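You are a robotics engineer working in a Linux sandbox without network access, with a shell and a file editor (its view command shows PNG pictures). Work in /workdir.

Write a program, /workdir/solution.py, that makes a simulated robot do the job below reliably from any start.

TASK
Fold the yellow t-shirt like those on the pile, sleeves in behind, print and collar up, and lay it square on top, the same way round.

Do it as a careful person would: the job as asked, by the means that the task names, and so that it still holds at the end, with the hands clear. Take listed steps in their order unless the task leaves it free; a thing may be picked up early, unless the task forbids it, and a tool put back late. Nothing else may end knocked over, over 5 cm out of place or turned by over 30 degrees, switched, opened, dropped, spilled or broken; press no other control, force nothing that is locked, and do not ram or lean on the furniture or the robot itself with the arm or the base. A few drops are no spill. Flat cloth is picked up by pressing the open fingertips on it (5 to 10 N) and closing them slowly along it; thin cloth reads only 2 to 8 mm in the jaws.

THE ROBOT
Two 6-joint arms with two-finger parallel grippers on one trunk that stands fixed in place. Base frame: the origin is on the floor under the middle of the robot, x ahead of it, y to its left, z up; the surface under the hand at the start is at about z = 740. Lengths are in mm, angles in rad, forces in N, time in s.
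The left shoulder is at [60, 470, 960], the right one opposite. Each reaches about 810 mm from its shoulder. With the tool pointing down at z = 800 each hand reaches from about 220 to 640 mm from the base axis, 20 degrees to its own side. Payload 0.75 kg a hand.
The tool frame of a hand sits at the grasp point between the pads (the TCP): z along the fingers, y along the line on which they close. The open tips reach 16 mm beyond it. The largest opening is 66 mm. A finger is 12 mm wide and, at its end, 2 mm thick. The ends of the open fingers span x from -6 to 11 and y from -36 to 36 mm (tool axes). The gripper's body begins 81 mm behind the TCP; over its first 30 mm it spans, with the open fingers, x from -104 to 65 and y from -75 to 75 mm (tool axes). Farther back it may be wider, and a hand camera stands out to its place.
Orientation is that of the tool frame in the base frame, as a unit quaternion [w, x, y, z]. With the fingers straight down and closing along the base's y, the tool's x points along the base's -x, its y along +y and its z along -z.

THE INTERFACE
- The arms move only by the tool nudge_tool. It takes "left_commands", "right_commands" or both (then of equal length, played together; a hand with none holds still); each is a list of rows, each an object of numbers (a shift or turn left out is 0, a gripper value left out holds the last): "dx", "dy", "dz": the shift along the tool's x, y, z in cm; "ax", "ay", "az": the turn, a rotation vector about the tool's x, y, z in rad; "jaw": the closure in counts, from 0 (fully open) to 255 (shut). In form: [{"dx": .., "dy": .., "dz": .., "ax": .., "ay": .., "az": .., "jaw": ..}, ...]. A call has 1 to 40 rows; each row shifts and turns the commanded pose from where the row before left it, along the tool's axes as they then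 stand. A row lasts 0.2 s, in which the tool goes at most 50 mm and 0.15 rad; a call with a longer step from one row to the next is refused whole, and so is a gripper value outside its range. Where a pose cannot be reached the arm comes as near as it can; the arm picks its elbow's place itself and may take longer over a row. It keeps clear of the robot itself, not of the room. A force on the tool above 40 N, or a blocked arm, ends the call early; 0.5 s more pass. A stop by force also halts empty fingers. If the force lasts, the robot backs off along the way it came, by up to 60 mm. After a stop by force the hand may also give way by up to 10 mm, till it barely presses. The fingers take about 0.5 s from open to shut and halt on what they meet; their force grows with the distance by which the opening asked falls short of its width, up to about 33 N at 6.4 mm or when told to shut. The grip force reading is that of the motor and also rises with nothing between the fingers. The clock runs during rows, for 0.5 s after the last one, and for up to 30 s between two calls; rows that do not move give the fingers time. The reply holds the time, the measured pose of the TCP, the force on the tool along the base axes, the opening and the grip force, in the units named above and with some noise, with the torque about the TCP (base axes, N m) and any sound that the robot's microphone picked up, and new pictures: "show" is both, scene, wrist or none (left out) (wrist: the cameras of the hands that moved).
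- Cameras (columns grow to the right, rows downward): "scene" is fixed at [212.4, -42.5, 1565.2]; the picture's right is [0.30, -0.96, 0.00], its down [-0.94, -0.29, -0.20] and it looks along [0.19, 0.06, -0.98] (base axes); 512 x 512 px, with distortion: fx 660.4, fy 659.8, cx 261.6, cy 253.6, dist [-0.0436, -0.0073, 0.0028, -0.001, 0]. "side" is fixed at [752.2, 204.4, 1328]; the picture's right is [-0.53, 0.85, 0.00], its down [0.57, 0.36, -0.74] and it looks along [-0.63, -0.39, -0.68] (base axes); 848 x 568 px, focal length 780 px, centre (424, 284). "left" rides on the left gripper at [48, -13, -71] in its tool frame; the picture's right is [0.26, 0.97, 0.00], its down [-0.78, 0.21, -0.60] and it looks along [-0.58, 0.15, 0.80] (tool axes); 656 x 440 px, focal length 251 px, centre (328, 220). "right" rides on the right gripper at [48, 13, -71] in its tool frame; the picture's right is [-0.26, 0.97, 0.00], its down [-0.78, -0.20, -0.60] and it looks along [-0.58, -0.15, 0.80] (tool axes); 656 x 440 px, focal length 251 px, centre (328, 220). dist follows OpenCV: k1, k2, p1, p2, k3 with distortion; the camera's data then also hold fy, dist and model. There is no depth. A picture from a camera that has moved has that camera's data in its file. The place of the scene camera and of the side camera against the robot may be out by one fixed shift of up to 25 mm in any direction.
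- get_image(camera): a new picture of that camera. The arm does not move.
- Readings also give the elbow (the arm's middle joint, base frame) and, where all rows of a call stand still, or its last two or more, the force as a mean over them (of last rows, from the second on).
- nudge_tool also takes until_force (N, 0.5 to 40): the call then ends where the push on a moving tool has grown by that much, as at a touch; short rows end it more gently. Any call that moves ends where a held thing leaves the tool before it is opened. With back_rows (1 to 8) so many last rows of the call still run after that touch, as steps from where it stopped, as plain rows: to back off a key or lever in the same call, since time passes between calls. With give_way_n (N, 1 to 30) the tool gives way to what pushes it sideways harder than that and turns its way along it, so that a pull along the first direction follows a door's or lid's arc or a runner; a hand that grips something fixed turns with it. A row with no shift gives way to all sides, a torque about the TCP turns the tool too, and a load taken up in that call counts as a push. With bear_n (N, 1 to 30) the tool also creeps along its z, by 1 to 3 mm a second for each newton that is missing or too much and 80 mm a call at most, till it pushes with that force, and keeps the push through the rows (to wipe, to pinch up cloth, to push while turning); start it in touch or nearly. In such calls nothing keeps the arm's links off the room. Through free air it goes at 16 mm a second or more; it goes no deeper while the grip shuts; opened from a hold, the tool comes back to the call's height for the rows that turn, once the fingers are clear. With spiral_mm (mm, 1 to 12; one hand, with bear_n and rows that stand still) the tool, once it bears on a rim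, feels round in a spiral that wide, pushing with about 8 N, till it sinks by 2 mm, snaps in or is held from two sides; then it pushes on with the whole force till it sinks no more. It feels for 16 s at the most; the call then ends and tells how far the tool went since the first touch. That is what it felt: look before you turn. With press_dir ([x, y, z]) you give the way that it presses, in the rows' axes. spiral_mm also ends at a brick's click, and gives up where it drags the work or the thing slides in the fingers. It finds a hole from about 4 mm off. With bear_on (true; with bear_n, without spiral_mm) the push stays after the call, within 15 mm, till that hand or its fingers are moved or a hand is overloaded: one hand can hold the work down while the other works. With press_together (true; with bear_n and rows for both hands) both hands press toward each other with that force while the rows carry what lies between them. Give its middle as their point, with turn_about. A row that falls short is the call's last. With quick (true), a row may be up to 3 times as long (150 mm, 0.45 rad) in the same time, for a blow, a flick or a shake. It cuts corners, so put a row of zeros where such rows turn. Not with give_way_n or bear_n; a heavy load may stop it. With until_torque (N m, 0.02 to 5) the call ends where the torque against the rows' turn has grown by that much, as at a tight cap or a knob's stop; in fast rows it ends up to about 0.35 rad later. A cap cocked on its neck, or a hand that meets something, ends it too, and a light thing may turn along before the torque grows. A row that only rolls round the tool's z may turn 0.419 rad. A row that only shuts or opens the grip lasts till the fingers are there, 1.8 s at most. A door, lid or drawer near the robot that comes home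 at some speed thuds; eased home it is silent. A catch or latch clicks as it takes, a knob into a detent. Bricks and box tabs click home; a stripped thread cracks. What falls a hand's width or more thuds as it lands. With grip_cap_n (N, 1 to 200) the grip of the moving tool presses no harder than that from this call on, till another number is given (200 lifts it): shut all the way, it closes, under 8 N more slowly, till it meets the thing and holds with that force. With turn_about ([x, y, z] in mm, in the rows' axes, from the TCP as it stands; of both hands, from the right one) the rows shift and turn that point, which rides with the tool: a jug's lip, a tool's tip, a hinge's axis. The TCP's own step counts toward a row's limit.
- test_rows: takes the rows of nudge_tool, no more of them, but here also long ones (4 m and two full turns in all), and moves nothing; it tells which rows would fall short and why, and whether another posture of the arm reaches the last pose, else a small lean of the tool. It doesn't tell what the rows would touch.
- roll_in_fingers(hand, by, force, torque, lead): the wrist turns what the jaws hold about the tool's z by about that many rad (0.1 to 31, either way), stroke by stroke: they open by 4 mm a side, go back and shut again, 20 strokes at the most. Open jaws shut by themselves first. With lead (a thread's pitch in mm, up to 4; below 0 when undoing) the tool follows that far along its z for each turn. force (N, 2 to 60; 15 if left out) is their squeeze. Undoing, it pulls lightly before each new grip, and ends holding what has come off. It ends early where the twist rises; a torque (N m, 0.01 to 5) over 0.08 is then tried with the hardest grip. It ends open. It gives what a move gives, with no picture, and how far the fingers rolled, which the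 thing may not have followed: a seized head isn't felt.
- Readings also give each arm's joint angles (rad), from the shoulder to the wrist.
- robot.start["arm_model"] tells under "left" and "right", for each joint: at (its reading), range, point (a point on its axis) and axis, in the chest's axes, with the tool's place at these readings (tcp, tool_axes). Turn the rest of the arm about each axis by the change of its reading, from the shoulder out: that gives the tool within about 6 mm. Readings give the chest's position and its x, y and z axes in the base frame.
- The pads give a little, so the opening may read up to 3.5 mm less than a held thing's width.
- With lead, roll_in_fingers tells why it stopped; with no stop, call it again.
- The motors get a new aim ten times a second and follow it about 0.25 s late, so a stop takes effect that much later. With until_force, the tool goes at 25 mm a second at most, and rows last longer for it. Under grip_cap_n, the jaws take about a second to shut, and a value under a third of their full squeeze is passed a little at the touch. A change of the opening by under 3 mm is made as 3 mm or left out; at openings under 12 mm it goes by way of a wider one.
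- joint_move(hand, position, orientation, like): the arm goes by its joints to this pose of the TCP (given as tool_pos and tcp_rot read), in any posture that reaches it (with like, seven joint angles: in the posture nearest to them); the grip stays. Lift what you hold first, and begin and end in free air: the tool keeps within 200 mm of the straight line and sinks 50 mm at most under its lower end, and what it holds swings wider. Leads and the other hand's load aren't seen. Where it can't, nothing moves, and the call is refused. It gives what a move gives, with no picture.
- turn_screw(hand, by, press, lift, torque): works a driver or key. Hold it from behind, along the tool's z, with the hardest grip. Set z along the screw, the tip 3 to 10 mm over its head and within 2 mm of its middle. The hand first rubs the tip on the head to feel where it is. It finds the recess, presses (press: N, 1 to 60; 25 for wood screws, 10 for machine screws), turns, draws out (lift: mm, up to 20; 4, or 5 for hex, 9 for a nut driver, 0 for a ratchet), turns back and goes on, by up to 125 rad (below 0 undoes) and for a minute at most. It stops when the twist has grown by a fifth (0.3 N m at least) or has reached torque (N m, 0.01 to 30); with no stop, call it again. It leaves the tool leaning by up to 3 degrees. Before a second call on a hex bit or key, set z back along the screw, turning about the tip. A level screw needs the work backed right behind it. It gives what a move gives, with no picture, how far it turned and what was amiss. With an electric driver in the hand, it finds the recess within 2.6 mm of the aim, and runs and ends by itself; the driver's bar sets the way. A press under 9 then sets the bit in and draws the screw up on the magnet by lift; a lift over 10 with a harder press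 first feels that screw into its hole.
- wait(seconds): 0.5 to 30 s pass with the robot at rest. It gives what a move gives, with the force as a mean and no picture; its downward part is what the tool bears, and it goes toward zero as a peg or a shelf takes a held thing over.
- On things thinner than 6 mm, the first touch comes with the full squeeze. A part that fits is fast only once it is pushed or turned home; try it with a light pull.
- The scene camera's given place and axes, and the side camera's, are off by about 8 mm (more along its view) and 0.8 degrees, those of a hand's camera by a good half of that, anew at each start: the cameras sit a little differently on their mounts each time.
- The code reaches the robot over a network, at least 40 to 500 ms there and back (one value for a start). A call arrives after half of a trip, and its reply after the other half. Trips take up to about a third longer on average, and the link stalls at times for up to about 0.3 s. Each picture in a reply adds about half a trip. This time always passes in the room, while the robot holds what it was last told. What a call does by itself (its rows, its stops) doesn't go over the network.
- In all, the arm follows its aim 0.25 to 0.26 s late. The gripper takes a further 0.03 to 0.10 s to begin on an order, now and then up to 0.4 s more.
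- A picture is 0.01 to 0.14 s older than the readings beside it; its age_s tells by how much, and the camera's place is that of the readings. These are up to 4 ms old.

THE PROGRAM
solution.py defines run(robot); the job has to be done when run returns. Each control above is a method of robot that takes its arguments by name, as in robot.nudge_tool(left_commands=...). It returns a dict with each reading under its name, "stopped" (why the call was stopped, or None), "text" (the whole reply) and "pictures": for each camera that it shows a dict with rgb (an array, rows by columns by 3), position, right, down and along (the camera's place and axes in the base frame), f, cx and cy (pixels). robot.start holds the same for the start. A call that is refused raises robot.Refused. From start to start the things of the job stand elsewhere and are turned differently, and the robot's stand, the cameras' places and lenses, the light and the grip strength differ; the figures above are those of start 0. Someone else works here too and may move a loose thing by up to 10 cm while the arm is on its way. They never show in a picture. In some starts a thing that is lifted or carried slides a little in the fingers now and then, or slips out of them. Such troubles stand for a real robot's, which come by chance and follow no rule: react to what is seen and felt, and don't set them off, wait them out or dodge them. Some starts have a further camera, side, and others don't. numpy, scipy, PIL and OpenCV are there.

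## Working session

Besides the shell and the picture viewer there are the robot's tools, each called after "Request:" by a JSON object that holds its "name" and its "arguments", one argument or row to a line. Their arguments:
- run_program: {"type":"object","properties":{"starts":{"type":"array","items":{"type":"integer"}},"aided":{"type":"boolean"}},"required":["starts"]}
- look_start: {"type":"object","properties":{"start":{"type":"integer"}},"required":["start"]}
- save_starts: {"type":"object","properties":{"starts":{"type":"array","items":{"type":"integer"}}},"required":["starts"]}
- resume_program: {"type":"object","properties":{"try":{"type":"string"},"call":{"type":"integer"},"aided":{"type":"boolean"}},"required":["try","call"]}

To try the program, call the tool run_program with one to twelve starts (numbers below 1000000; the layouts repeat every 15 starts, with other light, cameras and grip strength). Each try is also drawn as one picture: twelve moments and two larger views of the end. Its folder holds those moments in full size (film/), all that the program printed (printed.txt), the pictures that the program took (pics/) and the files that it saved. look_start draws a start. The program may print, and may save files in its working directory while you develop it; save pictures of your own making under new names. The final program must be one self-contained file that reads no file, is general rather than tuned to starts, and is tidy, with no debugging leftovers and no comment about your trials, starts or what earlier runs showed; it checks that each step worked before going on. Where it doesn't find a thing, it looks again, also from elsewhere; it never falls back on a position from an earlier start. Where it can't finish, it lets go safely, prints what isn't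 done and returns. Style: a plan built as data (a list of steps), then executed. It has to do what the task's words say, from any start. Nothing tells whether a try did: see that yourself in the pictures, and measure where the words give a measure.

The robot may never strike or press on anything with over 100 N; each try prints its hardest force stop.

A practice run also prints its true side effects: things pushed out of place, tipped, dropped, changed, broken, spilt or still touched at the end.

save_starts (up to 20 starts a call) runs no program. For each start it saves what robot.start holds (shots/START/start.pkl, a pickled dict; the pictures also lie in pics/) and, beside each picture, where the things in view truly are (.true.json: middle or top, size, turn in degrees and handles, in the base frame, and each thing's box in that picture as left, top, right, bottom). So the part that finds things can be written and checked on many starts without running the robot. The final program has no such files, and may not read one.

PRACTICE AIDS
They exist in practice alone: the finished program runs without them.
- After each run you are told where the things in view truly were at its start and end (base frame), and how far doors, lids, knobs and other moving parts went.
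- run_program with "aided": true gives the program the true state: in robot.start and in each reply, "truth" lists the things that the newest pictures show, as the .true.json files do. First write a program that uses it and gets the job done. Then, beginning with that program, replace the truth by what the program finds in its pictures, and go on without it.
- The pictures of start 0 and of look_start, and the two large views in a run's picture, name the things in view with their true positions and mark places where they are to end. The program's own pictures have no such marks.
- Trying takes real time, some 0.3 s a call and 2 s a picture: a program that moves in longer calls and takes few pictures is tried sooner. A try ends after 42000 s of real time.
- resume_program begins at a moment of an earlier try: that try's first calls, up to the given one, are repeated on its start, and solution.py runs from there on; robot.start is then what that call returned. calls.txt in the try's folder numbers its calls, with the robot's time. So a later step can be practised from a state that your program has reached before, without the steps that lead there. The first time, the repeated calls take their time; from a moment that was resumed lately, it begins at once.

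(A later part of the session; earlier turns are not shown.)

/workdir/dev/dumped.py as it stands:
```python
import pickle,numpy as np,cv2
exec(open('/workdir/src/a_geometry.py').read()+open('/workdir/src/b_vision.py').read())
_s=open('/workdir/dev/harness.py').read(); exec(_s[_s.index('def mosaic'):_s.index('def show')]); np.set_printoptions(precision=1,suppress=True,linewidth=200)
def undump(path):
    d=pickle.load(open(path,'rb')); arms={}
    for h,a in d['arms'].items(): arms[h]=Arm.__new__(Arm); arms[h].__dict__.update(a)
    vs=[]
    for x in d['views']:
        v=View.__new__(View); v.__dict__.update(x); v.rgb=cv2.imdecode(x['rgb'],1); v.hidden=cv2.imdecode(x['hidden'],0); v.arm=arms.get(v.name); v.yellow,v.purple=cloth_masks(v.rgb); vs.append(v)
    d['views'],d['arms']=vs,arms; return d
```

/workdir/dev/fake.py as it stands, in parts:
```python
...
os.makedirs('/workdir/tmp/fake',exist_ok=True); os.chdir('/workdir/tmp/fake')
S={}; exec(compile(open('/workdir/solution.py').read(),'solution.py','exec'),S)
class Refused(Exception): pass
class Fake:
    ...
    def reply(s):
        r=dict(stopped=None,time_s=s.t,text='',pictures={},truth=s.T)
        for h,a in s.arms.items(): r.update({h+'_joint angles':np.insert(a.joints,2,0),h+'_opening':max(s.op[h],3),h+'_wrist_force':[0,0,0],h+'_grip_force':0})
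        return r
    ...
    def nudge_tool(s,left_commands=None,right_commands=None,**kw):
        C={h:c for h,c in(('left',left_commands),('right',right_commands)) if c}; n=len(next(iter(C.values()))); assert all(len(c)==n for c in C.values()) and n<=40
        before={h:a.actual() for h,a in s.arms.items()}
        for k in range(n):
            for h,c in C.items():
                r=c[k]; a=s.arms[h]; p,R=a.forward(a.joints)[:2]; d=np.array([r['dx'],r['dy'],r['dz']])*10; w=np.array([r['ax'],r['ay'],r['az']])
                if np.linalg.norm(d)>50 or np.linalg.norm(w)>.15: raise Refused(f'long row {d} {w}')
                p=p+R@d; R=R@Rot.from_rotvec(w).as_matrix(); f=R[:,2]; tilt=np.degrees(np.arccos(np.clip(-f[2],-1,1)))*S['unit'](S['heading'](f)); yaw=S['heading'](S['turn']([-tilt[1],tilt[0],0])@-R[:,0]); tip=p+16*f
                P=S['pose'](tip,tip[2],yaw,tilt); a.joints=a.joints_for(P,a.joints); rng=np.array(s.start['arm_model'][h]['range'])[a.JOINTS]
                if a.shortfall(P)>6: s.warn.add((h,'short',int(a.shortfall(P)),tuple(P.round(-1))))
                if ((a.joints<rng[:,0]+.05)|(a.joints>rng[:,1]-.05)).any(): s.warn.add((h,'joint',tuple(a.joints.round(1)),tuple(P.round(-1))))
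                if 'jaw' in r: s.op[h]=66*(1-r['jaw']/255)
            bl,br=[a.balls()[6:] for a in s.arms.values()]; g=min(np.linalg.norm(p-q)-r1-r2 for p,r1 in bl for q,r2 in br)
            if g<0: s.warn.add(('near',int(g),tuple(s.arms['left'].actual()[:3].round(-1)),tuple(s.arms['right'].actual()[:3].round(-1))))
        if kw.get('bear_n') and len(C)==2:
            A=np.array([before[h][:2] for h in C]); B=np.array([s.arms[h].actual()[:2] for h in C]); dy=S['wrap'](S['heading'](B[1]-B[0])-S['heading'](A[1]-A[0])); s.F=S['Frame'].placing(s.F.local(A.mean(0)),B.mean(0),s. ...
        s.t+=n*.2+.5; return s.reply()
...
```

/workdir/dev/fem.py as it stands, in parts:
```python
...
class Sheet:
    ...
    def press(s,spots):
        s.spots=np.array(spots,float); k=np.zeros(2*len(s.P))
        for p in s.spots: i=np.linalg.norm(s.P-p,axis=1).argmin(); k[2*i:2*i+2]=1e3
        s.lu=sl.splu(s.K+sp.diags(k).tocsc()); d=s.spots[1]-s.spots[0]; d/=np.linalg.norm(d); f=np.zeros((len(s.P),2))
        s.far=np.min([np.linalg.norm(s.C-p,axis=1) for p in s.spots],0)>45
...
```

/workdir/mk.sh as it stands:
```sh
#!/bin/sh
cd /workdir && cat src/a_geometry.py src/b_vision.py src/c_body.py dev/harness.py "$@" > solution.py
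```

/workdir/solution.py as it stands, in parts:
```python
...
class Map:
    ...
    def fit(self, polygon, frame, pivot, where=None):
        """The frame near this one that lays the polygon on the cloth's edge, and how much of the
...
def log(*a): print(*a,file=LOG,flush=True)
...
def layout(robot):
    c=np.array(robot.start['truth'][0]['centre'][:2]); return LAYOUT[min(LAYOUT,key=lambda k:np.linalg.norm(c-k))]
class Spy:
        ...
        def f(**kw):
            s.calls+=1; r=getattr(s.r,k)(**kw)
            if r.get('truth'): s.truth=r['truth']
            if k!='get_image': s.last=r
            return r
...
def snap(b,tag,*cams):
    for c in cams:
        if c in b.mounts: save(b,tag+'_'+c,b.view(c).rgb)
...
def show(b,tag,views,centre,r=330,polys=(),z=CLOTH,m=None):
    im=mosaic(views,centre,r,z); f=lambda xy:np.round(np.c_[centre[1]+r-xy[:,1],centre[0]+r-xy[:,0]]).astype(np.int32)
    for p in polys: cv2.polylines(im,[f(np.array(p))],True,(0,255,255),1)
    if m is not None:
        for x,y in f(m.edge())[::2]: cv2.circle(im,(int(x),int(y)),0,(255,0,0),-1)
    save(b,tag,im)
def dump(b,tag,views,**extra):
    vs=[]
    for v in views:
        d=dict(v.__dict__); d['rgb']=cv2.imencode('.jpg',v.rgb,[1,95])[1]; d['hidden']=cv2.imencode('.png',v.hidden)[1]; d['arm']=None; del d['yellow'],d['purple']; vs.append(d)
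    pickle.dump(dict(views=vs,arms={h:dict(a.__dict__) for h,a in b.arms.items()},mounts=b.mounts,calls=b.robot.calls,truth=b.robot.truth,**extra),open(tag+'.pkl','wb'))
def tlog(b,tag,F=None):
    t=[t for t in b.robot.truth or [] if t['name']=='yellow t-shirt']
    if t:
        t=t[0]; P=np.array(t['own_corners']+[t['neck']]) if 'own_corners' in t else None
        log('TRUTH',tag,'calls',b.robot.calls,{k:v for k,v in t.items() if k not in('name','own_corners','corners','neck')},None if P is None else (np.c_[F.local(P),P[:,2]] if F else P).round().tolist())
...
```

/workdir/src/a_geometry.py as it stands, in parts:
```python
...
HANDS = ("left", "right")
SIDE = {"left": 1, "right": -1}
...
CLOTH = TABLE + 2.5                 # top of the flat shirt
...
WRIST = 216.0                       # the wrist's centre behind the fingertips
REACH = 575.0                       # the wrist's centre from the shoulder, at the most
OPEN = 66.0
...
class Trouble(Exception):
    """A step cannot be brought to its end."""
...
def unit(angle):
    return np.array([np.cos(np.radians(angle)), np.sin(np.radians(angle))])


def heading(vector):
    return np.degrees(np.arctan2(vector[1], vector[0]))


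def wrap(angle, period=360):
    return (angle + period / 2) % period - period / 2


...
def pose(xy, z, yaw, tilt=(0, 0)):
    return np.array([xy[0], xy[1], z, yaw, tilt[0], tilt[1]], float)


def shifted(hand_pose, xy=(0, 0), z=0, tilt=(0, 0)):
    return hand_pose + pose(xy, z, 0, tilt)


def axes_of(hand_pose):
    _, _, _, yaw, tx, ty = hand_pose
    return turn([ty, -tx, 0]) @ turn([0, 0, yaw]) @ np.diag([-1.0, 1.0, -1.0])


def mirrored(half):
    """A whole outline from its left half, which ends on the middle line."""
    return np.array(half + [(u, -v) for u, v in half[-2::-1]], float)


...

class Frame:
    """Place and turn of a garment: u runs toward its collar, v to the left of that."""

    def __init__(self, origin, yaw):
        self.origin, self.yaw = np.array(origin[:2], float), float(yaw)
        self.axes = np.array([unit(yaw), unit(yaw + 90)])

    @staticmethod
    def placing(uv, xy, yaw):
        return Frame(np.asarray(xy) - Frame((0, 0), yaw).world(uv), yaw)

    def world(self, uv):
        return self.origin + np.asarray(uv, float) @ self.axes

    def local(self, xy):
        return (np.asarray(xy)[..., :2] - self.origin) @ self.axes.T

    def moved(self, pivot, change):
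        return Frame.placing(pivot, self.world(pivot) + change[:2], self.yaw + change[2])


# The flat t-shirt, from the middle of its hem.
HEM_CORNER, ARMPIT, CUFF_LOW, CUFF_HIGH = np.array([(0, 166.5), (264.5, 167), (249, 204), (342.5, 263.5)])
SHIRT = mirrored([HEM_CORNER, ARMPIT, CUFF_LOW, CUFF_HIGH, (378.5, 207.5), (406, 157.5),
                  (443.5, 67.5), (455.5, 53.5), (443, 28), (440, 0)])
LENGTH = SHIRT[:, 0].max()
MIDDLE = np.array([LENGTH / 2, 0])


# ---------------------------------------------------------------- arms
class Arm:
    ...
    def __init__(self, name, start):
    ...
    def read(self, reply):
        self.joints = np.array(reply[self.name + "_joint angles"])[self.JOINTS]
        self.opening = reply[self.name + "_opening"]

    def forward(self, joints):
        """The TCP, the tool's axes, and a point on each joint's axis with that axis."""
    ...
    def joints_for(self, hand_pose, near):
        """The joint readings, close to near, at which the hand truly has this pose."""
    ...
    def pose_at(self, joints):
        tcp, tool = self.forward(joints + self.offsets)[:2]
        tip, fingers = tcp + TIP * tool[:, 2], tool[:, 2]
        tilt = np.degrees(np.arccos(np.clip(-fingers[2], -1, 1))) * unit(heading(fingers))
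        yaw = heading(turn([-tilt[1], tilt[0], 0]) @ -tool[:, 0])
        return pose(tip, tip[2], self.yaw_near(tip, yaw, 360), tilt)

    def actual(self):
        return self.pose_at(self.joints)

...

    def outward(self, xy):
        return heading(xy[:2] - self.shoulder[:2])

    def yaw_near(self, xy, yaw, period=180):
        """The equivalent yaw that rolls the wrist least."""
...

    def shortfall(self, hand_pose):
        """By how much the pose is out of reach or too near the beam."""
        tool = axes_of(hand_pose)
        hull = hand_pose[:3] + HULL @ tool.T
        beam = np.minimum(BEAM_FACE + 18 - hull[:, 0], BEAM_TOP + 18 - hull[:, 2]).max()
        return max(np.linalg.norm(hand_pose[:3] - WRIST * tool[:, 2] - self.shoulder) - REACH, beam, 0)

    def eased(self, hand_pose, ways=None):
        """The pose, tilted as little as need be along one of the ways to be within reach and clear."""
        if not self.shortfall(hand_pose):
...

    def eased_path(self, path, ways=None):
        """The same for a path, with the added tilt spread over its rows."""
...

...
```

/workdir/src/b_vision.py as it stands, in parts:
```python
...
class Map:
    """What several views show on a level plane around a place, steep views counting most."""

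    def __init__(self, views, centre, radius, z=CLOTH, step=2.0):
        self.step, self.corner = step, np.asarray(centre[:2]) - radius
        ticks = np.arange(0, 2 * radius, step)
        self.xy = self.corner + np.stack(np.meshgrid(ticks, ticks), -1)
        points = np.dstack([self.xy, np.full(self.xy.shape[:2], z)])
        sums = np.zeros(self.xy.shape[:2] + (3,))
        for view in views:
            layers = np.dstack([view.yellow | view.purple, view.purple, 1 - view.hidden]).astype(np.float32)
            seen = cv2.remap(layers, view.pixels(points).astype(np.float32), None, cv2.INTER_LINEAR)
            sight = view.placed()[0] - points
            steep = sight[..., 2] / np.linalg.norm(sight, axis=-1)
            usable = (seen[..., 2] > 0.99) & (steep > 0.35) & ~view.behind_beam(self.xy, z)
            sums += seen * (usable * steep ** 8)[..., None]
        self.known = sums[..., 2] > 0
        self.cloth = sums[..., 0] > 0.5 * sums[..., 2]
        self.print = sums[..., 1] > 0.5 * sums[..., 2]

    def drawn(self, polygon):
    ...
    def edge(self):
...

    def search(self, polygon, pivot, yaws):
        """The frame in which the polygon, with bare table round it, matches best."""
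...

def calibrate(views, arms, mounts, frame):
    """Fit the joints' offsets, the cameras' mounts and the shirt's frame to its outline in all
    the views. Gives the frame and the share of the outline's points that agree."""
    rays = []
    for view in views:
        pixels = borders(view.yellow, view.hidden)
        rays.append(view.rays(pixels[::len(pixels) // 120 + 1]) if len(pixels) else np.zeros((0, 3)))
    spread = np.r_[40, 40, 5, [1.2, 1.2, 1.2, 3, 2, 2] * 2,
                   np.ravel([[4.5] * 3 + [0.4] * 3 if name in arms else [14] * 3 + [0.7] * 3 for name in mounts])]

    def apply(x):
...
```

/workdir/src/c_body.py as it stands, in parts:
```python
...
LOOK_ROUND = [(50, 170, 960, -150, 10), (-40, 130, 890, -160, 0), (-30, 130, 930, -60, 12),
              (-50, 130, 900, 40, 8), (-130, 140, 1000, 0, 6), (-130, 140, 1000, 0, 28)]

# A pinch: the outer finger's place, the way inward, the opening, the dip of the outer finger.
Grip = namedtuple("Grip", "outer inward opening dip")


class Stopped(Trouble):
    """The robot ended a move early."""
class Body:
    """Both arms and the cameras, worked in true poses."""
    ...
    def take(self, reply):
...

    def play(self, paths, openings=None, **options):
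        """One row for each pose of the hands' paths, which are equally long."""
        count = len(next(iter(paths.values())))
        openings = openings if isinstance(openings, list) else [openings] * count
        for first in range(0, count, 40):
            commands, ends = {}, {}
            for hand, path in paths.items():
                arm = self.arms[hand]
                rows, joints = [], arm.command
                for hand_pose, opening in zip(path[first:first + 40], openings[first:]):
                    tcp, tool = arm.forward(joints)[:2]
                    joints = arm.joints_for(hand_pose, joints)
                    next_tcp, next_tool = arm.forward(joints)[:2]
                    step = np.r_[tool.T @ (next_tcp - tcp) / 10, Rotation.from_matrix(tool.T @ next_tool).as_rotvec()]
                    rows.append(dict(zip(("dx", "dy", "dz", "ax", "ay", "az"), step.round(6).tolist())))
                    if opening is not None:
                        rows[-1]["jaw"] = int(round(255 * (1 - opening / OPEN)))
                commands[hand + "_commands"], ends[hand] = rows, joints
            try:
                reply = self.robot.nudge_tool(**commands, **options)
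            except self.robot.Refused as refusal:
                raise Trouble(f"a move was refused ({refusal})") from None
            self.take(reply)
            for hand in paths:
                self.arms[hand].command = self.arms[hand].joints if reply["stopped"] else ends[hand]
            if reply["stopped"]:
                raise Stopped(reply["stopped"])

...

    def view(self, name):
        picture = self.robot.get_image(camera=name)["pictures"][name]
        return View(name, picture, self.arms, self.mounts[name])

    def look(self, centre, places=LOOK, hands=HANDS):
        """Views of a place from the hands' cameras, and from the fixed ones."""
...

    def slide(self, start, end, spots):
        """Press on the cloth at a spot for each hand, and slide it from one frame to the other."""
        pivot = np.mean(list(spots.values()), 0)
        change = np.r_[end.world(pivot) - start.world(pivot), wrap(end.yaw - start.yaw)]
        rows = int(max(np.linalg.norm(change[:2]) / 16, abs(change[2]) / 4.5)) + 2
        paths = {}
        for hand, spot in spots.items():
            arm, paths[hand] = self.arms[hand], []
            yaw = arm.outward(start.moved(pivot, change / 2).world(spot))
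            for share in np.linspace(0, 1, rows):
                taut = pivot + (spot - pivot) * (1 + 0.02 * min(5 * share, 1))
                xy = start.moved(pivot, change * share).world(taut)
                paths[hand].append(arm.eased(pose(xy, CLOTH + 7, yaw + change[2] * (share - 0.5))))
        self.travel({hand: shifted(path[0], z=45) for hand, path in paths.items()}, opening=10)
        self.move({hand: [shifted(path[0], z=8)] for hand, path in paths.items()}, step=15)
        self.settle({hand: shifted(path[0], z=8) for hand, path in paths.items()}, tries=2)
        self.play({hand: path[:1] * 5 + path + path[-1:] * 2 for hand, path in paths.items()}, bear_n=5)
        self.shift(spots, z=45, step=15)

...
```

View /workdir/tmp/m.png

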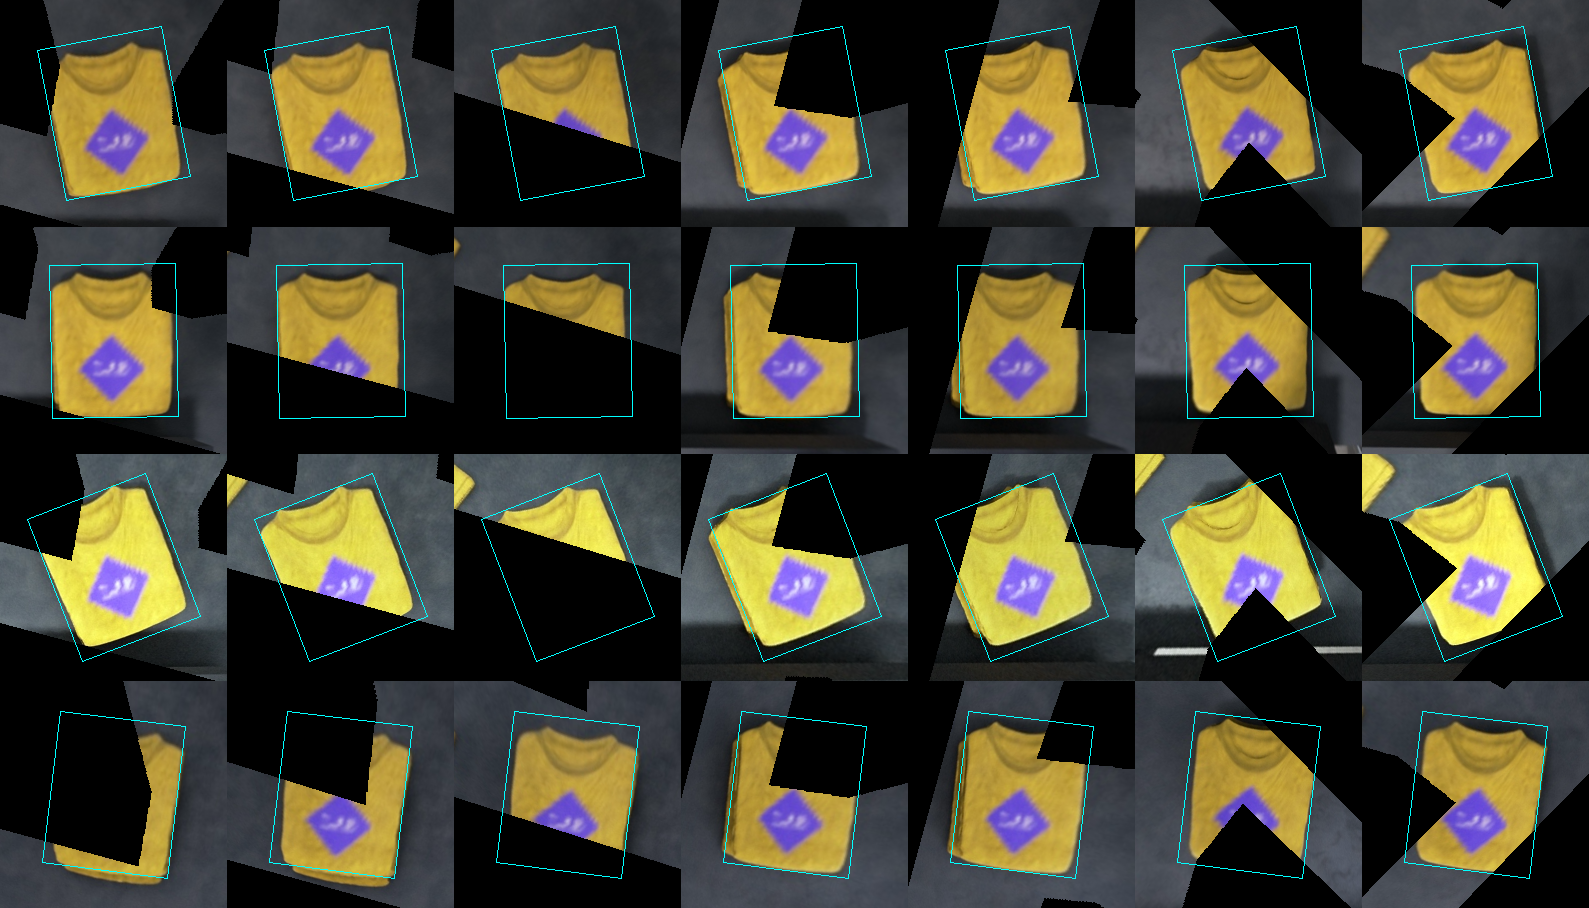

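```bash
cd /workdir && python3 - <<'E'
s=open('src/b_vision.py').read()
s=s.replace("def __init__(self, views, centre, radius, z=CLOTH, step=2.0):","def __init__(self, views, centre, radius, z=CLOTH, step=2.0, share=0.5):")
s=s.replace("""        self.cloth = sums[..., 0] > 0.5 * sums[..., 2]
        self.print = sums[..., 1] > 0.5 * sums[..., 2]
""","""        self.cloth = sums[..., 0] > share * sums[..., 2]
        self.purple = sums[..., 1] / np.maximum(sums[..., 2], 1e-9)
""")
s=s.replace('''

def calibrate(''','''
    def box(self, guess):
        """The folded garment that lies about where the guess has it, or None if it is not seen."""
        points, (frame, length, width, _) = self.edge(), guess
        for slack in (45, 25):
            u, v = frame.local(points).T
            along, across = (u > 15) & (u < length - 55), np.abs(v) < width / 2 - 15
            parts = [along & (np.abs(v - side * width / 2) < slack) for side in (1, -1)]
            parts += [across & (np.abs(u - end) < slack) for end in (0, length - 10)]
            if min(map(np.count_nonzero, parts)) * self.step < 40:
                return None
            left, right = (fitted_line(u[part], v[part]) for part in parts[:2])
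            near, far = np.median(u[parts[2]]), np.percentile(u[parts[3]], 94)
            middle, spread = (left + right) / 2, left - right
            frame = Frame(frame.world((near, np.polyval(middle, near))), frame.yaw + np.degrees(middle[0]))
            length, width = far - near, np.polyval(spread, (near + far) / 2)
        return Box(frame, length, width, spread[0] * length)

    def print_middle(self):
        """The middle of the largest purple patch, or None."""
        count, _, stats, middles = cv2.connectedComponentsWithStats((self.purple > 0.5).astype(np.uint8))
        areas = stats[1:, cv2.CC_STAT_AREA] * self.step ** 2
        return self.corner + self.step * middles[1 + areas.argmax()] if count > 1 and areas.max() > 500 else None


def top_of_pile(views, near):
    """The box of the pile's top shirt and its height, at which the views agree about its print."""
    def sharpness(z):
        purple = Map(views, near, 110, z).purple
        return (purple ** 2).sum() / (purple.sum() + 1)

    top = max(range(765, 865, 3), key=sharpness)
    found = Map(views, near, 230, top - 8, share=0.85)
    mark = found.print_middle()
    if mark is None:
        return None, top
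    guess = Box(None, *FOLDED, 0)
    frame = found.search(guess.polygon(), guess.middle_uv(), range(0, 180, 3))
    if frame.local(mark)[0] > guess.length / 2:
        frame = Frame(frame.world((guess.length, 0)), wrap(frame.yaw + 180))
    return found.box(guess._replace(frame=frame)), top


def calibrate(''')
open('src/b_vision.py','w').write(s)
s=open('src/a_geometry.py').read()
s=s.replace('''

class Frame:''','''

def fitted_line(x, y):
    """Slope and offset of the line through the points, the farthest fifth left out."""
    line = np.polyfit(x, y, 1)
    for _ in range(3):
        gaps = np.abs(np.polyval(line, x) - y)
        kept = gaps <= np.percentile(gaps, 80)
        line = np.polyfit(x[kept], y[kept], 1)
    return line


class Frame:''')
s=s.replace('''

# The flat t-shirt''','''

class Box(namedtuple("Box", "frame length width flare")):
    """A folded garment, from the middle of the end opposite its collar. It is wider by flare at
    the collar than at that end."""

    def polygon(self):
        near, far = (self.width - self.flare) / 2, (self.width + self.flare) / 2
        return mirrored([(0, near), (self.length - 22, far), (self.length, 53), (self.length - 14, 0)])

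    def middle_uv(self):
        return np.array([self.length / 2, 0])

    def middle(self):
        return self.frame.world(self.middle_uv())


# The flat t-shirt''')
s=s.replace("MIDDLE = np.array([LENGTH / 2, 0])\n","MIDDLE = np.array([LENGTH / 2, 0])\nFOLDED = (222, 184)  # about the length and width of such a shirt when it is folded\n")
open('src/a_geometry.py','w').write(s)
E
python3 - <<'E'
exec(open('/workdir/dev/dumped.py').read()); import time
for s in [0,1,2,3,4,5,6,8,9,10,11,14]:
    d=undump(f'runs/008_start{s}/pile.pkl'); vs=[v for v in d['views'] if v.name=='right']; t0=time.time()
    t=max([t for t in d['truth'] if t['name'].startswith('folded')],key=lambda t:t['centre'][2]); P=Frame(t['centre'],t['yaw']+90)
    B,top=top_of_pile(vs,d['pc']); print(s,top,'mid err',P.local(B.middle()),'yaw err %.1f'%wrap(B.frame.yaw-P.yaw),np.array(B[1:]),'%.1fs'%(time.time()-t0),end=' | ')
    try: d=undump(f'runs/008_start{s}/foldB.pkl')
    except Exception: print(); continue
    F=Frame(*d['frame']); m=Map(d['views'],F.world(MIDDLE),300); B=m.box(Box(F,450,185,0)); print(B and (B.frame.origin,round(B.frame.yaw),np.array(B[1:])))
E
```

```text
0 795 mid err [-4.7  2. ] yaw err -0.6 [221.5 180.3  12. ] 0.9s | (array([332.2, -60.7]), 88, array([436.7, 176.2,   9. ]))
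1 798 mid err [3.3 7.4] yaw err 2.1 [221.9 180.6  17.9] 0.8s | (array([373.6, -60.1]), 95, array([442. , 184. , -26.9]))
2 795 mid err [-0.9  2.2] yaw err 0.1 [220.9 182.1   8.3] 0.8s | 
3 798 mid err [3. 9.] yaw err 1.3 [221.5 181.6  20.5] 0.8s | (array([358.6, -63.1]), 94, array([439.5, 183.9,   9.6]))
4 795 mid err [2.2 4.6] yaw err 0.7 [221.6 181.3  17.8] 0.7s | (array([361.6, -67.6]), 93, array([443.8, 176.8,  -5.6]))
5 792 mid err [-3.6  1.4] yaw err -0.2 [222.3 181.1   8.3] 0.7s | 
6 795 mid err [-2.1 -2.8] yaw err 0.1 [221.2 182.5  21. ] 0.8s | (array([365.4, -58.7]), 94, array([442.2, 189.5, -16.6]))
8 795 mid err [-0.7  3.8] yaw err 1.9 [223.9 182.8  26.1] 0.8s | (array([337. , -72.5]), 87, array([438.5, 195.6,  -6.1]))
9 795 mid err [8.4 2.5] yaw err 0.6 [220.7 178.5  14.9] 0.8s | (array([366.5, -67.1]), 94, array([444.8, 188. ,  -4.3]))
10 795 mid err [-6.9  0.6] yaw err 0.7 [221.4 181.7  13.5] 0.7s | (array([342.9, -49.6]), 92, array([443.1, 179.2, -29.3]))
11 795 mid err [8.3 5.3] yaw err 1.4 [220.6 181.   16.8] 0.7s | (array([355.8, -58.3]), 91, array([430.9, 171.1,  66.9]))
14 795 mid err [-2.9 -1.8] yaw err 0.2 [221.1 182.4  12.4] 0.7s | (array([359.4, -59.5]), 93, array([433.6, 184.8,  43.2]))
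```

```bash
cd /workdir && python3 - <<'E'
s=open('src/c_body.py').read()
head=s[:s.index('    def play(self')]
head=head.replace('''# A pinch: the outer finger's place, the way inward, the opening, the dip of the outer finger.
Grip = namedtuple("Grip", "outer inward opening dip")
''','''# A pinch at an edge: the place on the edge, the way inward, how far outside it the outer finger
# stands, the opening, the dip of the outer finger and the hand's lean toward its shoulder.
Grip = namedtuple("Grip", "edge inward outside opening dip lean", defaults=(0,))

PRESSED = 7.0  # how far the aim lies under the surface while a hand bears on it
''')
mid=s[s.index('    def view(self'):s.index('    def slide(self')]
new1='''    def rows(self, hand, path, openings):
        """The rows that take a hand's aim along the path, and the joints at their end."""
        arm = self.arms[hand]
        rows, joints = [], arm.command
        for hand_pose, opening in zip(path, openings):
            tcp, tool = arm.forward(joints)[:2]
            joints = arm.joints_for(hand_pose, joints)
            next_tcp, next_tool = arm.forward(joints)[:2]
            step = np.r_[tool.T @ (next_tcp - tcp) / 10, Rotation.from_matrix(tool.T @ next_tool).as_rotvec()]
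            rows.append(dict(zip(("dx", "dy", "dz", "ax", "ay", "az"), step.round(6).tolist())))
            if opening is not None:
                rows[-1]["jaw"] = int(round(255 * (1 - min(opening / OPEN, 1))))
        return rows, joints

    def play(self, paths, openings=None, **options):
        """One row for each pose of the hands' paths, which are equally long."""
        count = len(next(iter(paths.values())))
        openings = openings if isinstance(openings, list) else [openings] * count
        for first in range(0, count, 40):
            parts = {hand: self.rows(hand, path[first:first + 40], openings[first:]) for hand, path in paths.items()}
            try:
                reply = self.robot.nudge_tool(**{hand + "_commands": part[0] for hand, part in parts.items()},
                                              **options)
            except self.robot.Refused as refusal:
                raise Trouble(f"a move was refused ({refusal})") from None
            self.take(reply)
            for hand, (_, joints) in parts.items():
                arm = self.arms[hand]
                arm.command = arm.joints if reply["stopped"] else joints
                if "bear_n" in options and not reply["stopped"]:
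                    arm.sink_aim(arm.actual()[2] - PRESSED)
            if reply["stopped"]:
                raise Stopped(reply["stopped"])

    def move(self, ways, step=42, opening=None, **options):
        """Take the hands' aims together through their lists of poses, at most step a row."""
        paths = {hand: [self.aim(hand)] for hand in ways}
        for leg in zip(*ways.values()):
            spans = [goal - path[-1] for goal, path in zip(leg, paths.values())]
            rows = max(max(np.linalg.norm(span[:3]) / step, (abs(span[3]) + np.linalg.norm(span[4:])) / 7.5)
                       for span in spans)
            for goal, path in zip(leg, paths.values()):
                path.extend(np.linspace(path[-1], goal, int(rows) + 2)[1:])
        self.play({hand: path[1:] for hand, path in paths.items()}, opening, **options)

    def follow(self, ways, piece=6, step=42, **options):
        """Like move, but piece by piece, each time making up for how far the hands trail."""
        count = len(next(iter(ways.values())))
        cuts = sorted({0, *range(count - 1, 0, -piece), count})
        for first, last in zip(cuts, cuts[1:]):
            pieces = {}
            for hand, way in ways.items():
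                lag = np.clip(self.aim(hand) - self.actual(hand), -25, 25)
                pieces[hand] = [shifted(goal, lag[:2], lag[2]) for goal in way[first:last]]
                if "bear_n" in options:
                    for goal in pieces[hand]:
                        goal[2] = self.aim(hand)[2]
            self.move(pieces, step, **options)

    def shift(self, hands, step=20, opening=None, **change):
        self.move({hand: [shifted(self.aim(hand), **change)] for hand in hands}, step, opening)

    def hold(self, hands, openings, **options):
        """Stand still for as many rows as there are openings."""
        self.play({hand: [self.aim(hand)] * len(openings) for hand in hands}, openings, **options)

    def settle(self, goals, opening=None):
        """Bring the hands truly to their goals. The joints stick, so each comes from the same
        side every time, and what is left over is then made up for."""
        wanted = {hand: self.arms[hand].joints_for(goal, self.arms[hand].joints) for hand, goal in goals.items()}
        commands = dict(wanted)
        for _ in range(4):
            ways = {}
            for hand, command in commands.items():
                arm = self.arms[hand]
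                rising = np.sign(arm.joints_for(shifted(goals[hand], z=10), wanted[hand]) - wanted[hand] + 1e-4)
                ways[hand] = [arm.pose_at(command + np.radians(back) * rising) for back in (1.3, 1.3, 0, 0)]
            self.move(ways, opening=opening)
            commands = {hand: command + wanted[hand] - self.arms[hand].joints for hand, command in commands.items()
                        if np.abs(goals[hand] - self.actual(hand)).max() > 1.8}
            if not commands:
                return

    def travel(self, goals, opening=OPEN, clear=850):
        """Go to the goals through free air, no lower than clear on the way."""
        for _ in range(2):
            ways = {}
            for hand, goal in goals.items():
                arm, here = self.arms[hand], self.aim(hand)
                ways[hand] = [arm.eased(shifted(end, z=max(clear - end[2], 0))) for end in (here, goal)] + [goal] * 2
            self.move(ways, opening=opening)
            astray = [hand for hand in goals if np.linalg.norm((goals[hand] - self.actual(hand))[:3]) > 20]
            if not astray:
                return
            for hand in astray:
                self.arms[hand].command = self.arms[hand].joints
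        raise Trouble(f"the {astray[0]} hand does not get to its place")

'''
new2='''    def press(self, goals, opening, force):
        """From above the goals, which lie on a surface: come down on them and bear on it."""
        self.settle({hand: shifted(goal, z=14) for hand, goal in goals.items()}, opening)
        self.shift(goals, z=-11, step=6)
        for _ in range(4):
            self.hold(goals, [opening] * 3, bear_n=force)
            if all(self.arms[hand].push > force for hand in goals):
                return
        raise Trouble("the fingers do not come to rest on the cloth")

    def slide(self, stations, pivot, spots, top=CLOTH):
        """Press on the cloth at a spot for each hand, and slide it through the stations."""
        frames = [stations[0]]
        for station in stations[1:]:
            start = frames[-1]
            change = np.r_[station.world(pivot) - start.world(pivot), wrap(station.yaw - start.yaw)]
            rows = int(max(np.linalg.norm(change[:2]) / 18, abs(change[2]) / 4.5)) + 1
            frames += [start.moved(pivot, change * (k + 1) / rows) for k in range(rows)]
        between, halfway, paths = np.mean(list(spots.values()), 0), frames[len(frames) // 2], {}
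        for hand, spot in spots.items():
            arm = self.arms[hand]
            yaw = arm.outward(halfway.world(spot)) - (frames[0].yaw + frames[-1].yaw) / 2
            taut = [between + (spot - between) * (1 + 0.005 * min(k, 3)) for k in range(len(frames))]
            paths[hand] = arm.eased_path([pose(f.world(uv), top, yaw + f.yaw) for f, uv in zip(frames, taut)])
        self.travel({hand: shifted(path[0], z=45) for hand, path in paths.items()}, opening=10)
        self.press({hand: path[0] for hand, path in paths.items()}, 10, 4)
        self.follow({hand: path[1:] + path[-1:] for hand, path in paths.items()}, piece=5, bear_n=4)
        self.shift(spots, z=55, step=15)

    def grip_pose(self, hand, grip, z):
        arm = self.arms[hand]
        xy = grip.edge + unit(grip.inward) * (grip.opening / 2 - grip.outside)
        yaw = arm.yaw_near(xy, grip.inward + 90)
        tilt = grip.dip * unit(grip.inward) + grip.lean * unit(yaw)
        return arm.eased(pose(xy, z, yaw, tilt), (yaw, yaw + 180))

    def pinch(self, grips, top=CLOTH):
        """From above the grips: press the open fingertips on the cloth and close them slowly."""
        opening = max(grip.opening for grip in grips.values())
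        self.press({hand: self.grip_pose(hand, grip, top) for hand, grip in grips.items()}, opening, 6)
        self.touched(grips)
        for _ in range(3):
            try:
                return self.hold(grips, list(np.arange(opening - 6, 9, -6)) + [0, 0], bear_n=6)
            except Stopped:
                opening = max(self.arms[hand].opening for hand in grips)

    def let_go(self, hands):
        """Open a little and draw the fingers out along their length."""
        opening = max(self.arms[hand].opening for hand in hands)
        self.hold(hands, [opening + 9, opening + 17])
        self.released(hands)
        self.move({hand: [self.aim(hand) - np.r_[50 * axes_of(self.aim(hand))[:, 2], 0, 0, 0]] for hand in hands},
                  step=13)

    def touched(self, grips):
        pass

    def released(self, hands):
        pass

'''
open('src/c_body.py','w').write(head+new1+mid+new2)
s=open('src/a_geometry.py').read()
s=s.replace('''        self.opening = reply[self.name + "_opening"]
''','''        self.opening = reply[self.name + "_opening"]
        self.push = reply[self.name + "_wrist_force"][2]
''')
s=s.replace('''    def outward(self''','''    def sink_aim(self, z):
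        """Note that the aim has crept along the fingers to this height."""
        aim = self.aim()
        fingers = axes_of(aim)[:, 2]
        aim[:3] += fingers * (z - aim[2]) / fingers[2]
        self.command = self.joints_for(aim, self.command)

    def outward(self''')
s=s.replace('''        return max(np.linalg.norm(hand_pose[:3] - WRIST * tool[:, 2] - self.shoulder) - REACH, beam, 0)''','''        return max(np.linalg.norm(hand_pose[:3] - WRIST * tool[:, 2] - self.shoulder) - REACH, beam, 0)''')
open('src/a_geometry.py','w').write(s)
E
cat > dev/e10.py <<'E'
TURN=[{'right':(35,-135),'left':(315,195)},{'right':(30,-60),'left':(380,130)},{'right':(30,-100),'left':(355,155)}]
KEYS='turn pos out dip h tilt hopen hout hdip hlean fopen fout fdip'.split()
VAR={0:(0,.6,10,5,8,30,32,10,8,22,40,8,12),1:(1,.6,10,5,14,30,32,10,8,22,52,8,12),2:(2,.6,10,5,8,42,32,10,8,16,40,14,12),3:(0,.7,10,5,8,30,38,10,8,16,52,14,20),
     4:(1,.5,10,5,8,30,38,10,8,22,40,8,20),5:(2,.6,12,5,8,20,28,10,8,16,32,8,12),6:(0,.6,12,8,8,30,32,10,12,22,46,8,8),8:(1,.7,10,5,4,42,32,10,8,16,46,10,28),
     9:(2,.6,10,5,4,30,32,8,5,16,40,10,12),10:(1,.6,8,5,8,30,32,10,8,22,60,10,15),11:(0,.7,12,3,14,42,28,8,8,16,34,10,20),14:(2,.6,10,5,8,30,32,10,8,22,46,10,15)}
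def arc(start,way,span,radius,rise,tilt,n=18):
    out=[]
    for t in np.arange(1,n+1)/n:
        c=np.cos(np.pi*t); out.append(shifted(start,way*span*(1-c)/2,(.85*radius-4)*(.6*np.sin(np.pi*t)+.4*(1-abs(c)))+t*rise,-tilt*t*way))
    return out+out[-1:]
def grab(b,tag,polygon,F,make,top=CLOTH,least=1.2):
    todo=list(make(F)); used={}
    for attempt in range(2):
        G=make(F); b.travel({h:b.grip_pose(h,G[h],815) for h in todo},clear=815); grips={}
        for h in todo:
            view=b.view(h); m=Map([view],G[h].edge,170,z=top,step=1.0); g=F.local(G[h].edge)
            L,ok=m.fit(polygon,F,g,lambda uv:np.linalg.norm(uv-g,axis=1)<100)
            log(tag,h,'local',L.world(g)-F.world(g),round(L.yaw-F.yaw,1),round(ok,2)); grips[h]=make(L)[h]; grips[h]=grips[h]._replace(outside=grips[h].outside-5*attempt)
            show(b,f'{tag}h_{h}',[view],G[h].edge,130,[L.world(polygon)],m=m,z=top)
        b.touched=lambda g:snap(b,tag+'0',*g); b.released=lambda g:snap(b,tag+'3',*g)
        b.pinch(grips,top); snap(b,tag+'1',*grips); used.update(grips)
        todo=[h for h in todo if b.arms[h].opening<least]
        if not todo: break
        print(tag,'missed',todo)
        if attempt==0: b.hold(todo,[30]); b.shift(todo,z=50)
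    return used
def side_fold(b,F,sg,v,tag):
    m=np.array([1,sg]); cin=heading(CUFF_HIGH-CUFF_LOW)-90
    used=grab(b,tag,SHIRT,F,lambda F:{'left':Grip(F.world((CUFF_LOW+v['pos']*(CUFF_HIGH-CUFF_LOW))*m),F.yaw+sg*cin,v['out'],28,v['dip']),'right':Grip(F.world((HEM_CORNER+(11,0))*m),F.yaw-sg*90,v['out'],28,v['dip'])})
    paths={}; way=unit(F.yaw-sg*90)
    for h,g in used.items():
        a=b.actual(h); D=F.local(g.edge+(28-g.outside)*unit(g.inward))[1]*sg-{'left':92,'right':90}[h]
        paths[h]=b.arms[h].eased_path(arc(a,way,2*D-8,D,v['h']+(10 if sg<0 and h=='left' else 0),v['tilt']))
    try: b.follow(paths)
    except Stopped: pass
    snap(b,tag+'2',*HANDS); b.let_go(HANDS)
def locate(b,F,tag,where=None):
    c=F.world(MIDDLE); views=b.look(c); m=Map(views,c,340); G,ok=m.fit(SHIRT,F,MIDDLE,where)
    log(tag,'frame',G.world(MIDDLE),round(G.yaw,1),round(ok,2)); show(b,tag,views,c,330,[G.world(SHIRT)],m=m); dump(b,tag,views,frame=(G.origin,G.yaw)); tlog(b,tag,G)
    return G
def measure(b,B,tag):
    c=B.middle(); views=b.look(c); m=Map(views,c,300,z=745); G=m.box(B._replace(frame=m.search(B.polygon(),B.middle_uv(),B.frame.yaw+np.arange(-15,16,3)))) or B
    log(tag,'box',G.frame.origin,round(G.frame.yaw,1),np.array(G[1:])); show(b,tag,views,c,260,[G.frame.world(G.polygon())],m=m,z=748); dump(b,tag,views,box=(G.frame.origin,G.frame.yaw,*G[1:])); tlog(b,tag,G.frame)
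    return G
def half_fold(b,S,v):
    w=(S.width-S.flare)/2-22
    grab(b,'H',S.polygon(),S.frame,lambda F:{h:Grip(F.world((0,SIDE[h]*max(w,68))),F.yaw,v['hout'],v['hopen'],v['hdip'],v['hlean']) for h in HANDS},744)
    way=unit(S.frame.yaw); paths={}; end=S.length-28-127
    for h in HANDS:
        a=b.actual(h); P=[(0,20),(0,45),(-5,70),(-20,95),(-40,118),(-55,132),(-67,140),(-45,150),(-15,160),(20,168),(55,173)]+[(85+(end-85)*np.sin(t),22+153*np.cos(t)*(.75+.25*np.cos(t))) for t in np.linspace(0,np.pi/2,11)]
        paths[h]=b.arms[h].eased_path([shifted(a,s*way,z,-way*v['hdip']*min(k/3,1)) for k,(s,z) in enumerate(P+P[-1:])])
    try:
        b.follow({h:p[:7] for h,p in paths.items()},piece=7); snap(b,'Hup','side'); b.follow({h:p[7:] for h,p in paths.items()})
    except Stopped: pass
    snap(b,'H2',*HANDS); b.let_go(HANDS)
def stack(b,P,pile,top,v):
    R='right'; arm=b.arms[R]; b.travel({'left':pose((330,380),1000,-90)})
    grab(b,'F',P.polygon(),P.frame,lambda F:{R:Grip(F.world((0,0)),F.yaw,v['fout'],v['fopen'],v['fdip'])},749)
    a=b.actual(R); way=unit(P.frame.yaw); L=P.length-15; a[4:]=0
    b.follow({R:arm.eased_path([shifted(a,way*s,z,way*v['fdip']*max(1-k/3,0)) for k,(s,z) in enumerate([(0,10),(3,25),(10,45),(20,70),(35,100),(50,130),(65,160),(75,190),(82,220),(85,250),(85,280),(85,top+L+30-a[2])])])},piece=12,step=20)
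    snap(b,'Fup','side',R); yaw=a[3]-180+wrap(pile.frame.yaw-P.frame.yaw); way=unit(pile.frame.yaw)
    s1=(pile.length-P.length)/2+15
    while np.linalg.norm(pile.frame.world((s1,0))-arm.shoulder[:2])<174: s1+=2
    tilt=np.clip((np.linalg.norm(pile.frame.world((s1,0))-arm.shoulder[:2])-176)/2,0,35); log('lay',s1,tilt)
    at=lambda s,h,t=0:pose(pile.frame.world((s,0)),top+h,yaw,t*way)
    b.move({R:[arm.eased(at(s1+L+20,L+30))]*3},step=18); snap(b,'Fover','side',R)
    path=[at(s1+L+20,L+10),at(s1+L+10,L-6)]
    for t in np.linspace(.06,1,16):
        x,z=.65*t+.35*np.sin(t*np.pi/2),.65*(1-t)+.35*np.cos(t*np.pi/2); path.append(at(s1+(L+8)*(1-x),12+(L-20)*z,tilt*t))
    try: b.follow({R:arm.eased_path(path+path[-1:])})
    except Stopped: pass
    snap(b,'F2','side',R); b.let_go([R])
PILE_LOOK=[(0,-120,1060,90,5),(0,-120,1060,90,22),(110,0,1020,-150,10),(50,60,1040,-60,4)]
def run(robot):
    v=dict(zip(KEYS,VAR[layout(robot)])); log(v); b=Body(Spy(robot))
    views=b.look(np.array([440,40.])); F=Map(views,(450,40),460,step=4).search(SHIRT,MIDDLE,range(0,360,4)); c=F.world(MIDDLE)
    views+=b.look(c,LOOK_ROUND); F,ok=calibrate(views,b.arms,b.mounts,F)
    log('cal',F.world(MIDDLE),F.yaw,ok); tlog(b,'cal',F)
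    views=b.look(np.array([400,-400.]),[(-100,0,1060,0,t) for t in (0,17,34)],['right']); pc=Map(views,(420,-420),300,800).print_middle()
    views+=b.look(pc,PILE_LOOK,['right']); pile,top=top_of_pile([w for w in views if w.name=='right'],pc); log('pile',pile.middle(),pile.frame.yaw,pile[1:],top)
    F=locate(b,F,'start'); T=Frame.placing(MIDDLE,(497,max(100,pile.middle()[1]+420)),90); spots={h:np.array(p,float) for h,p in TURN[v['turn']].items()}; C=np.array([210,-45.]); d=spots['left']-spots['right']
    al,be=np.linalg.solve(np.c_[d@F.axes,d@T.axes],T.world(C)-F.world(C)); mid=F.world(C+al*d)
    b.slide([F,Frame.placing(C,mid,F.yaw),Frame.placing(C,mid,90),T],C,spots)
    F=locate(b,T,'turned')
    side_fold(b,F,1,v,'A'); F=locate(b,F,'foldA',lambda uv:uv[:,1]<30)
    T=Frame.placing(MIDDLE,(335,118),90); b.slide([F,T],MIDDLE,{'right':np.array([50,60.]),'left':np.array([400,55.])},746)
    F=locate(b,T,'slid',lambda uv:uv[:,1]<30)
    side_fold(b,F,-1,v,'B'); S=measure(b,Box(F,448,185,0),'foldB')
    T=Frame((274,5),3); b.slide([S.frame,T],MIDDLE,{'right':np.array([40,-50.]),'left':np.array([365,65.])},748)
    S=measure(b,S._replace(frame=T),'back'); half_fold(b,S,v)
    P=measure(b,Box(Frame(S.frame.world((90,0)),S.frame.yaw),225,S.width,0),'half'); stack(b,P,pile,top+4,v)
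    views=b.look(pile.middle()-(20,0),[(-100,0,1060,0,0),(-100,0,1060,0,17)]+PILE_LOOK,['right']); dump(b,'end',views,box=(pile.frame.origin,pile.frame.yaw,*pile[1:]),top=top); tlog(b,'end',pile.frame)
    show(b,'end',[w for w in views if w.name=='right'],pile.middle(),180,[pile.frame.world(pile.polygon())],z=top+15); snap(b,'last','side')
E
sed -i "s/h+'_wrist_force':\[0,0,0\]/h+'_wrist_force':[0,0,9]/; s/if kw.get('bear_n') and len(C)==2:/if kw.get('bear_n'):\n            for h in C: a=s.arms[h]; a.command=a.joints; a.sink_aim(a.aim()[2]-7); s.real[h]=a.command\n        if kw.get('bear_n') and len(C)==2:/" dev/fake.py
python3 - <<'E'
s=open('/workdir/dev/fake.py').read()
s=s.replace("""        if kw.get('bear_n'):
            for h in C: a=s.arms[h]; a.command=a.joints; a.sink_aim(a.aim()[2]-7); s.real[h]=a.command
""","")
s=s.replace("S={}; exec(compile(open('/workdir/solution.py').read(),'solution.py','exec'),S)","S={}; exec(compile(open('/workdir/solution.py').read(),'solution.py','exec'),S); S['PRESSED']=0")
s=s.replace("if g<0:","if g<-45:")
open('/workdir/dev/fake.py','w').write(s)
E
./mk.sh dev/e10.py; time NW=9 python3 dev/fake.py 5 10 6 3
```

```text
5 time 258 warnings 24
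    ('left', 'joint', ((0.3), (1.2), (0.6), (0.0), (0.8), (-0.8)), ((720.0), (250.0), (750.0), (-60.0), (30.0), (-10.0)))
    ('left', 'joint', ((0.5), (1.2), (0.4), (0.0), (1.6), (1.5)), ((570.0), (190.0), (800.0), (60.0), (-0.0), (0.0)))
    ('left', 'joint', ((0.5), (1.2), (0.5), (-0.0), (1.5), (1.5)), ((570.0), (200.0), (750.0), (60.0), (-0.0), (0.0)))
    ('left', 'joint', ((0.5), (1.2), (0.5), (-0.0), (1.5), (1.5)), ((570.0), (200.0), (760.0), (60.0), (-0.0), (0.0)))
    ('left', 'joint', ((0.5), (1.2), (0.5), (0.0), (1.6), (1.5)), ((570.0), (180.0), (780.0), (50.0), (-0.0), (0.0)))
    ('left', 'short', 11, ((270.0), (90.0), (750.0), (-90.0), (10.0), (-20.0)))
    ('left', 'short', 11, ((270.0), (90.0), (760.0), (-90.0), (10.0), (-20.0)))
    ('left', 'short', 13, ((570.0), (200.0), (820.0), (60.0), (-0.0), (0.0)))
    ('left', 'short', 15, ((270.0), (80.0), (770.0), (-90.0), (10.0), (-20.0)))
10 time 257 warnings 31
    ('left', 'joint', ((0.5), (1.2), (0.6), (-0.0), (1.5), (1.5)), ((570.0), (200.0), (750.0), (60.0), (-0.0), (0.0)))
    ('left', 'joint', ((0.5), (1.2), (0.6), (-0.0), (1.5), (1.5)), ((570.0), (200.0), (760.0), (60.0), (-0.0), (0.0)))
    ('left', 'short', 13, ((270.0), (70.0), (770.0), (-90.0), (10.0), (-20.0)))
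    ('left', 'short', 14, ((680.0), (340.0), (750.0), (-50.0), (10.0), (-0.0)))
    ('left', 'short', 20, ((570.0), (200.0), (750.0), (60.0), (-0.0), (0.0)))
    ('left', 'short', 20, ((570.0), (200.0), (760.0), (60.0), (-0.0), (0.0)))
    ('left', 'short', 22, ((570.0), (180.0), (780.0), (60.0), (-0.0), (0.0)))
    ('left', 'short', 22, ((570.0), (190.0), (800.0), (60.0), (-0.0), (0.0)))
    ('left', 'short', 24, ((570.0), (200.0), (820.0), (60.0), (-0.0), (0.0)))
6 time 265 warnings 60
    ('left', 'joint', ((0.5), (1.2), (0.4), (0.0), (1.6), (1.5)), ((560.0), (180.0), (780.0), (50.0), (-10.0), (0.0)))
    ('left', 'joint', ((0.5), (1.3), (0.4), (-0.0), (1.6), (1.5)), ((570.0), (200.0), (760.0), (60.0), (-10.0), (0.0)))
    ('left', 'short', 11, ((530.0), (170.0), (800.0), (-60.0), (-10.0), (0.0)))
    ('left', 'short', 14, ((270.0), (80.0), (750.0), (-90.0), (10.0), (-10.0)))
    ('left', 'short', 14, ((270.0), (80.0), (760.0), (-90.0), (10.0), (-10.0)))
    ('left', 'short', 14, ((670.0), (310.0), (750.0), (-60.0), (10.0), (-0.0)))
    ('left', 'short', 17, ((550.0), (190.0), (780.0), (50.0), (-10.0), (0.0)))
    ('left', 'short', 17, ((570.0), (200.0), (820.0), (60.0), (-0.0), (0.0)))
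    ('left', 'short', 17, ((80.0), (320.0), (780.0), (60.0), (0.0), (0.0)))
3 time 257 warnings 53
    ('left', 'joint', ((0.5), (1.2), (0.5), (-0.0), (1.5), (1.5)), ((580.0), (210.0), (750.0), (60.0), (-0.0), (0.0)))
    ('left', 'joint', ((0.5), (1.2), (0.5), (-0.0), (1.5), (1.5)), ((580.0), (210.0), (760.0), (60.0), (-0.0), (0.0)))
    ('left', 'joint', ((0.5), (1.2), (0.5), (0.0), (1.5), (1.5)), ((570.0), (190.0), (780.0), (50.0), (-0.0), (0.0)))
    ('left', 'short', 10, ((270.0), (70.0), (770.0), (-90.0), (10.0), (-10.0)))
    ('left', 'short', 12, ((580.0), (210.0), (810.0), (60.0), (-0.0), (0.0)))
    ('left', 'short', 24, ((580.0), (210.0), (750.0), (60.0), (-0.0), (0.0)))
    ('left', 'short', 24, ((580.0), (210.0), (760.0), (60.0), (-0.0), (0.0)))
    ('left', 'short', 25, ((570.0), (190.0), (780.0), (50.0), (-0.0), (0.0)))
    ('left', 'short', 26, ((580.0), (200.0), (800.0), (60.0), (-0.0), (0.0)))
real	1m49.982s
user	2m46.984s
sys	0m8.546s
```

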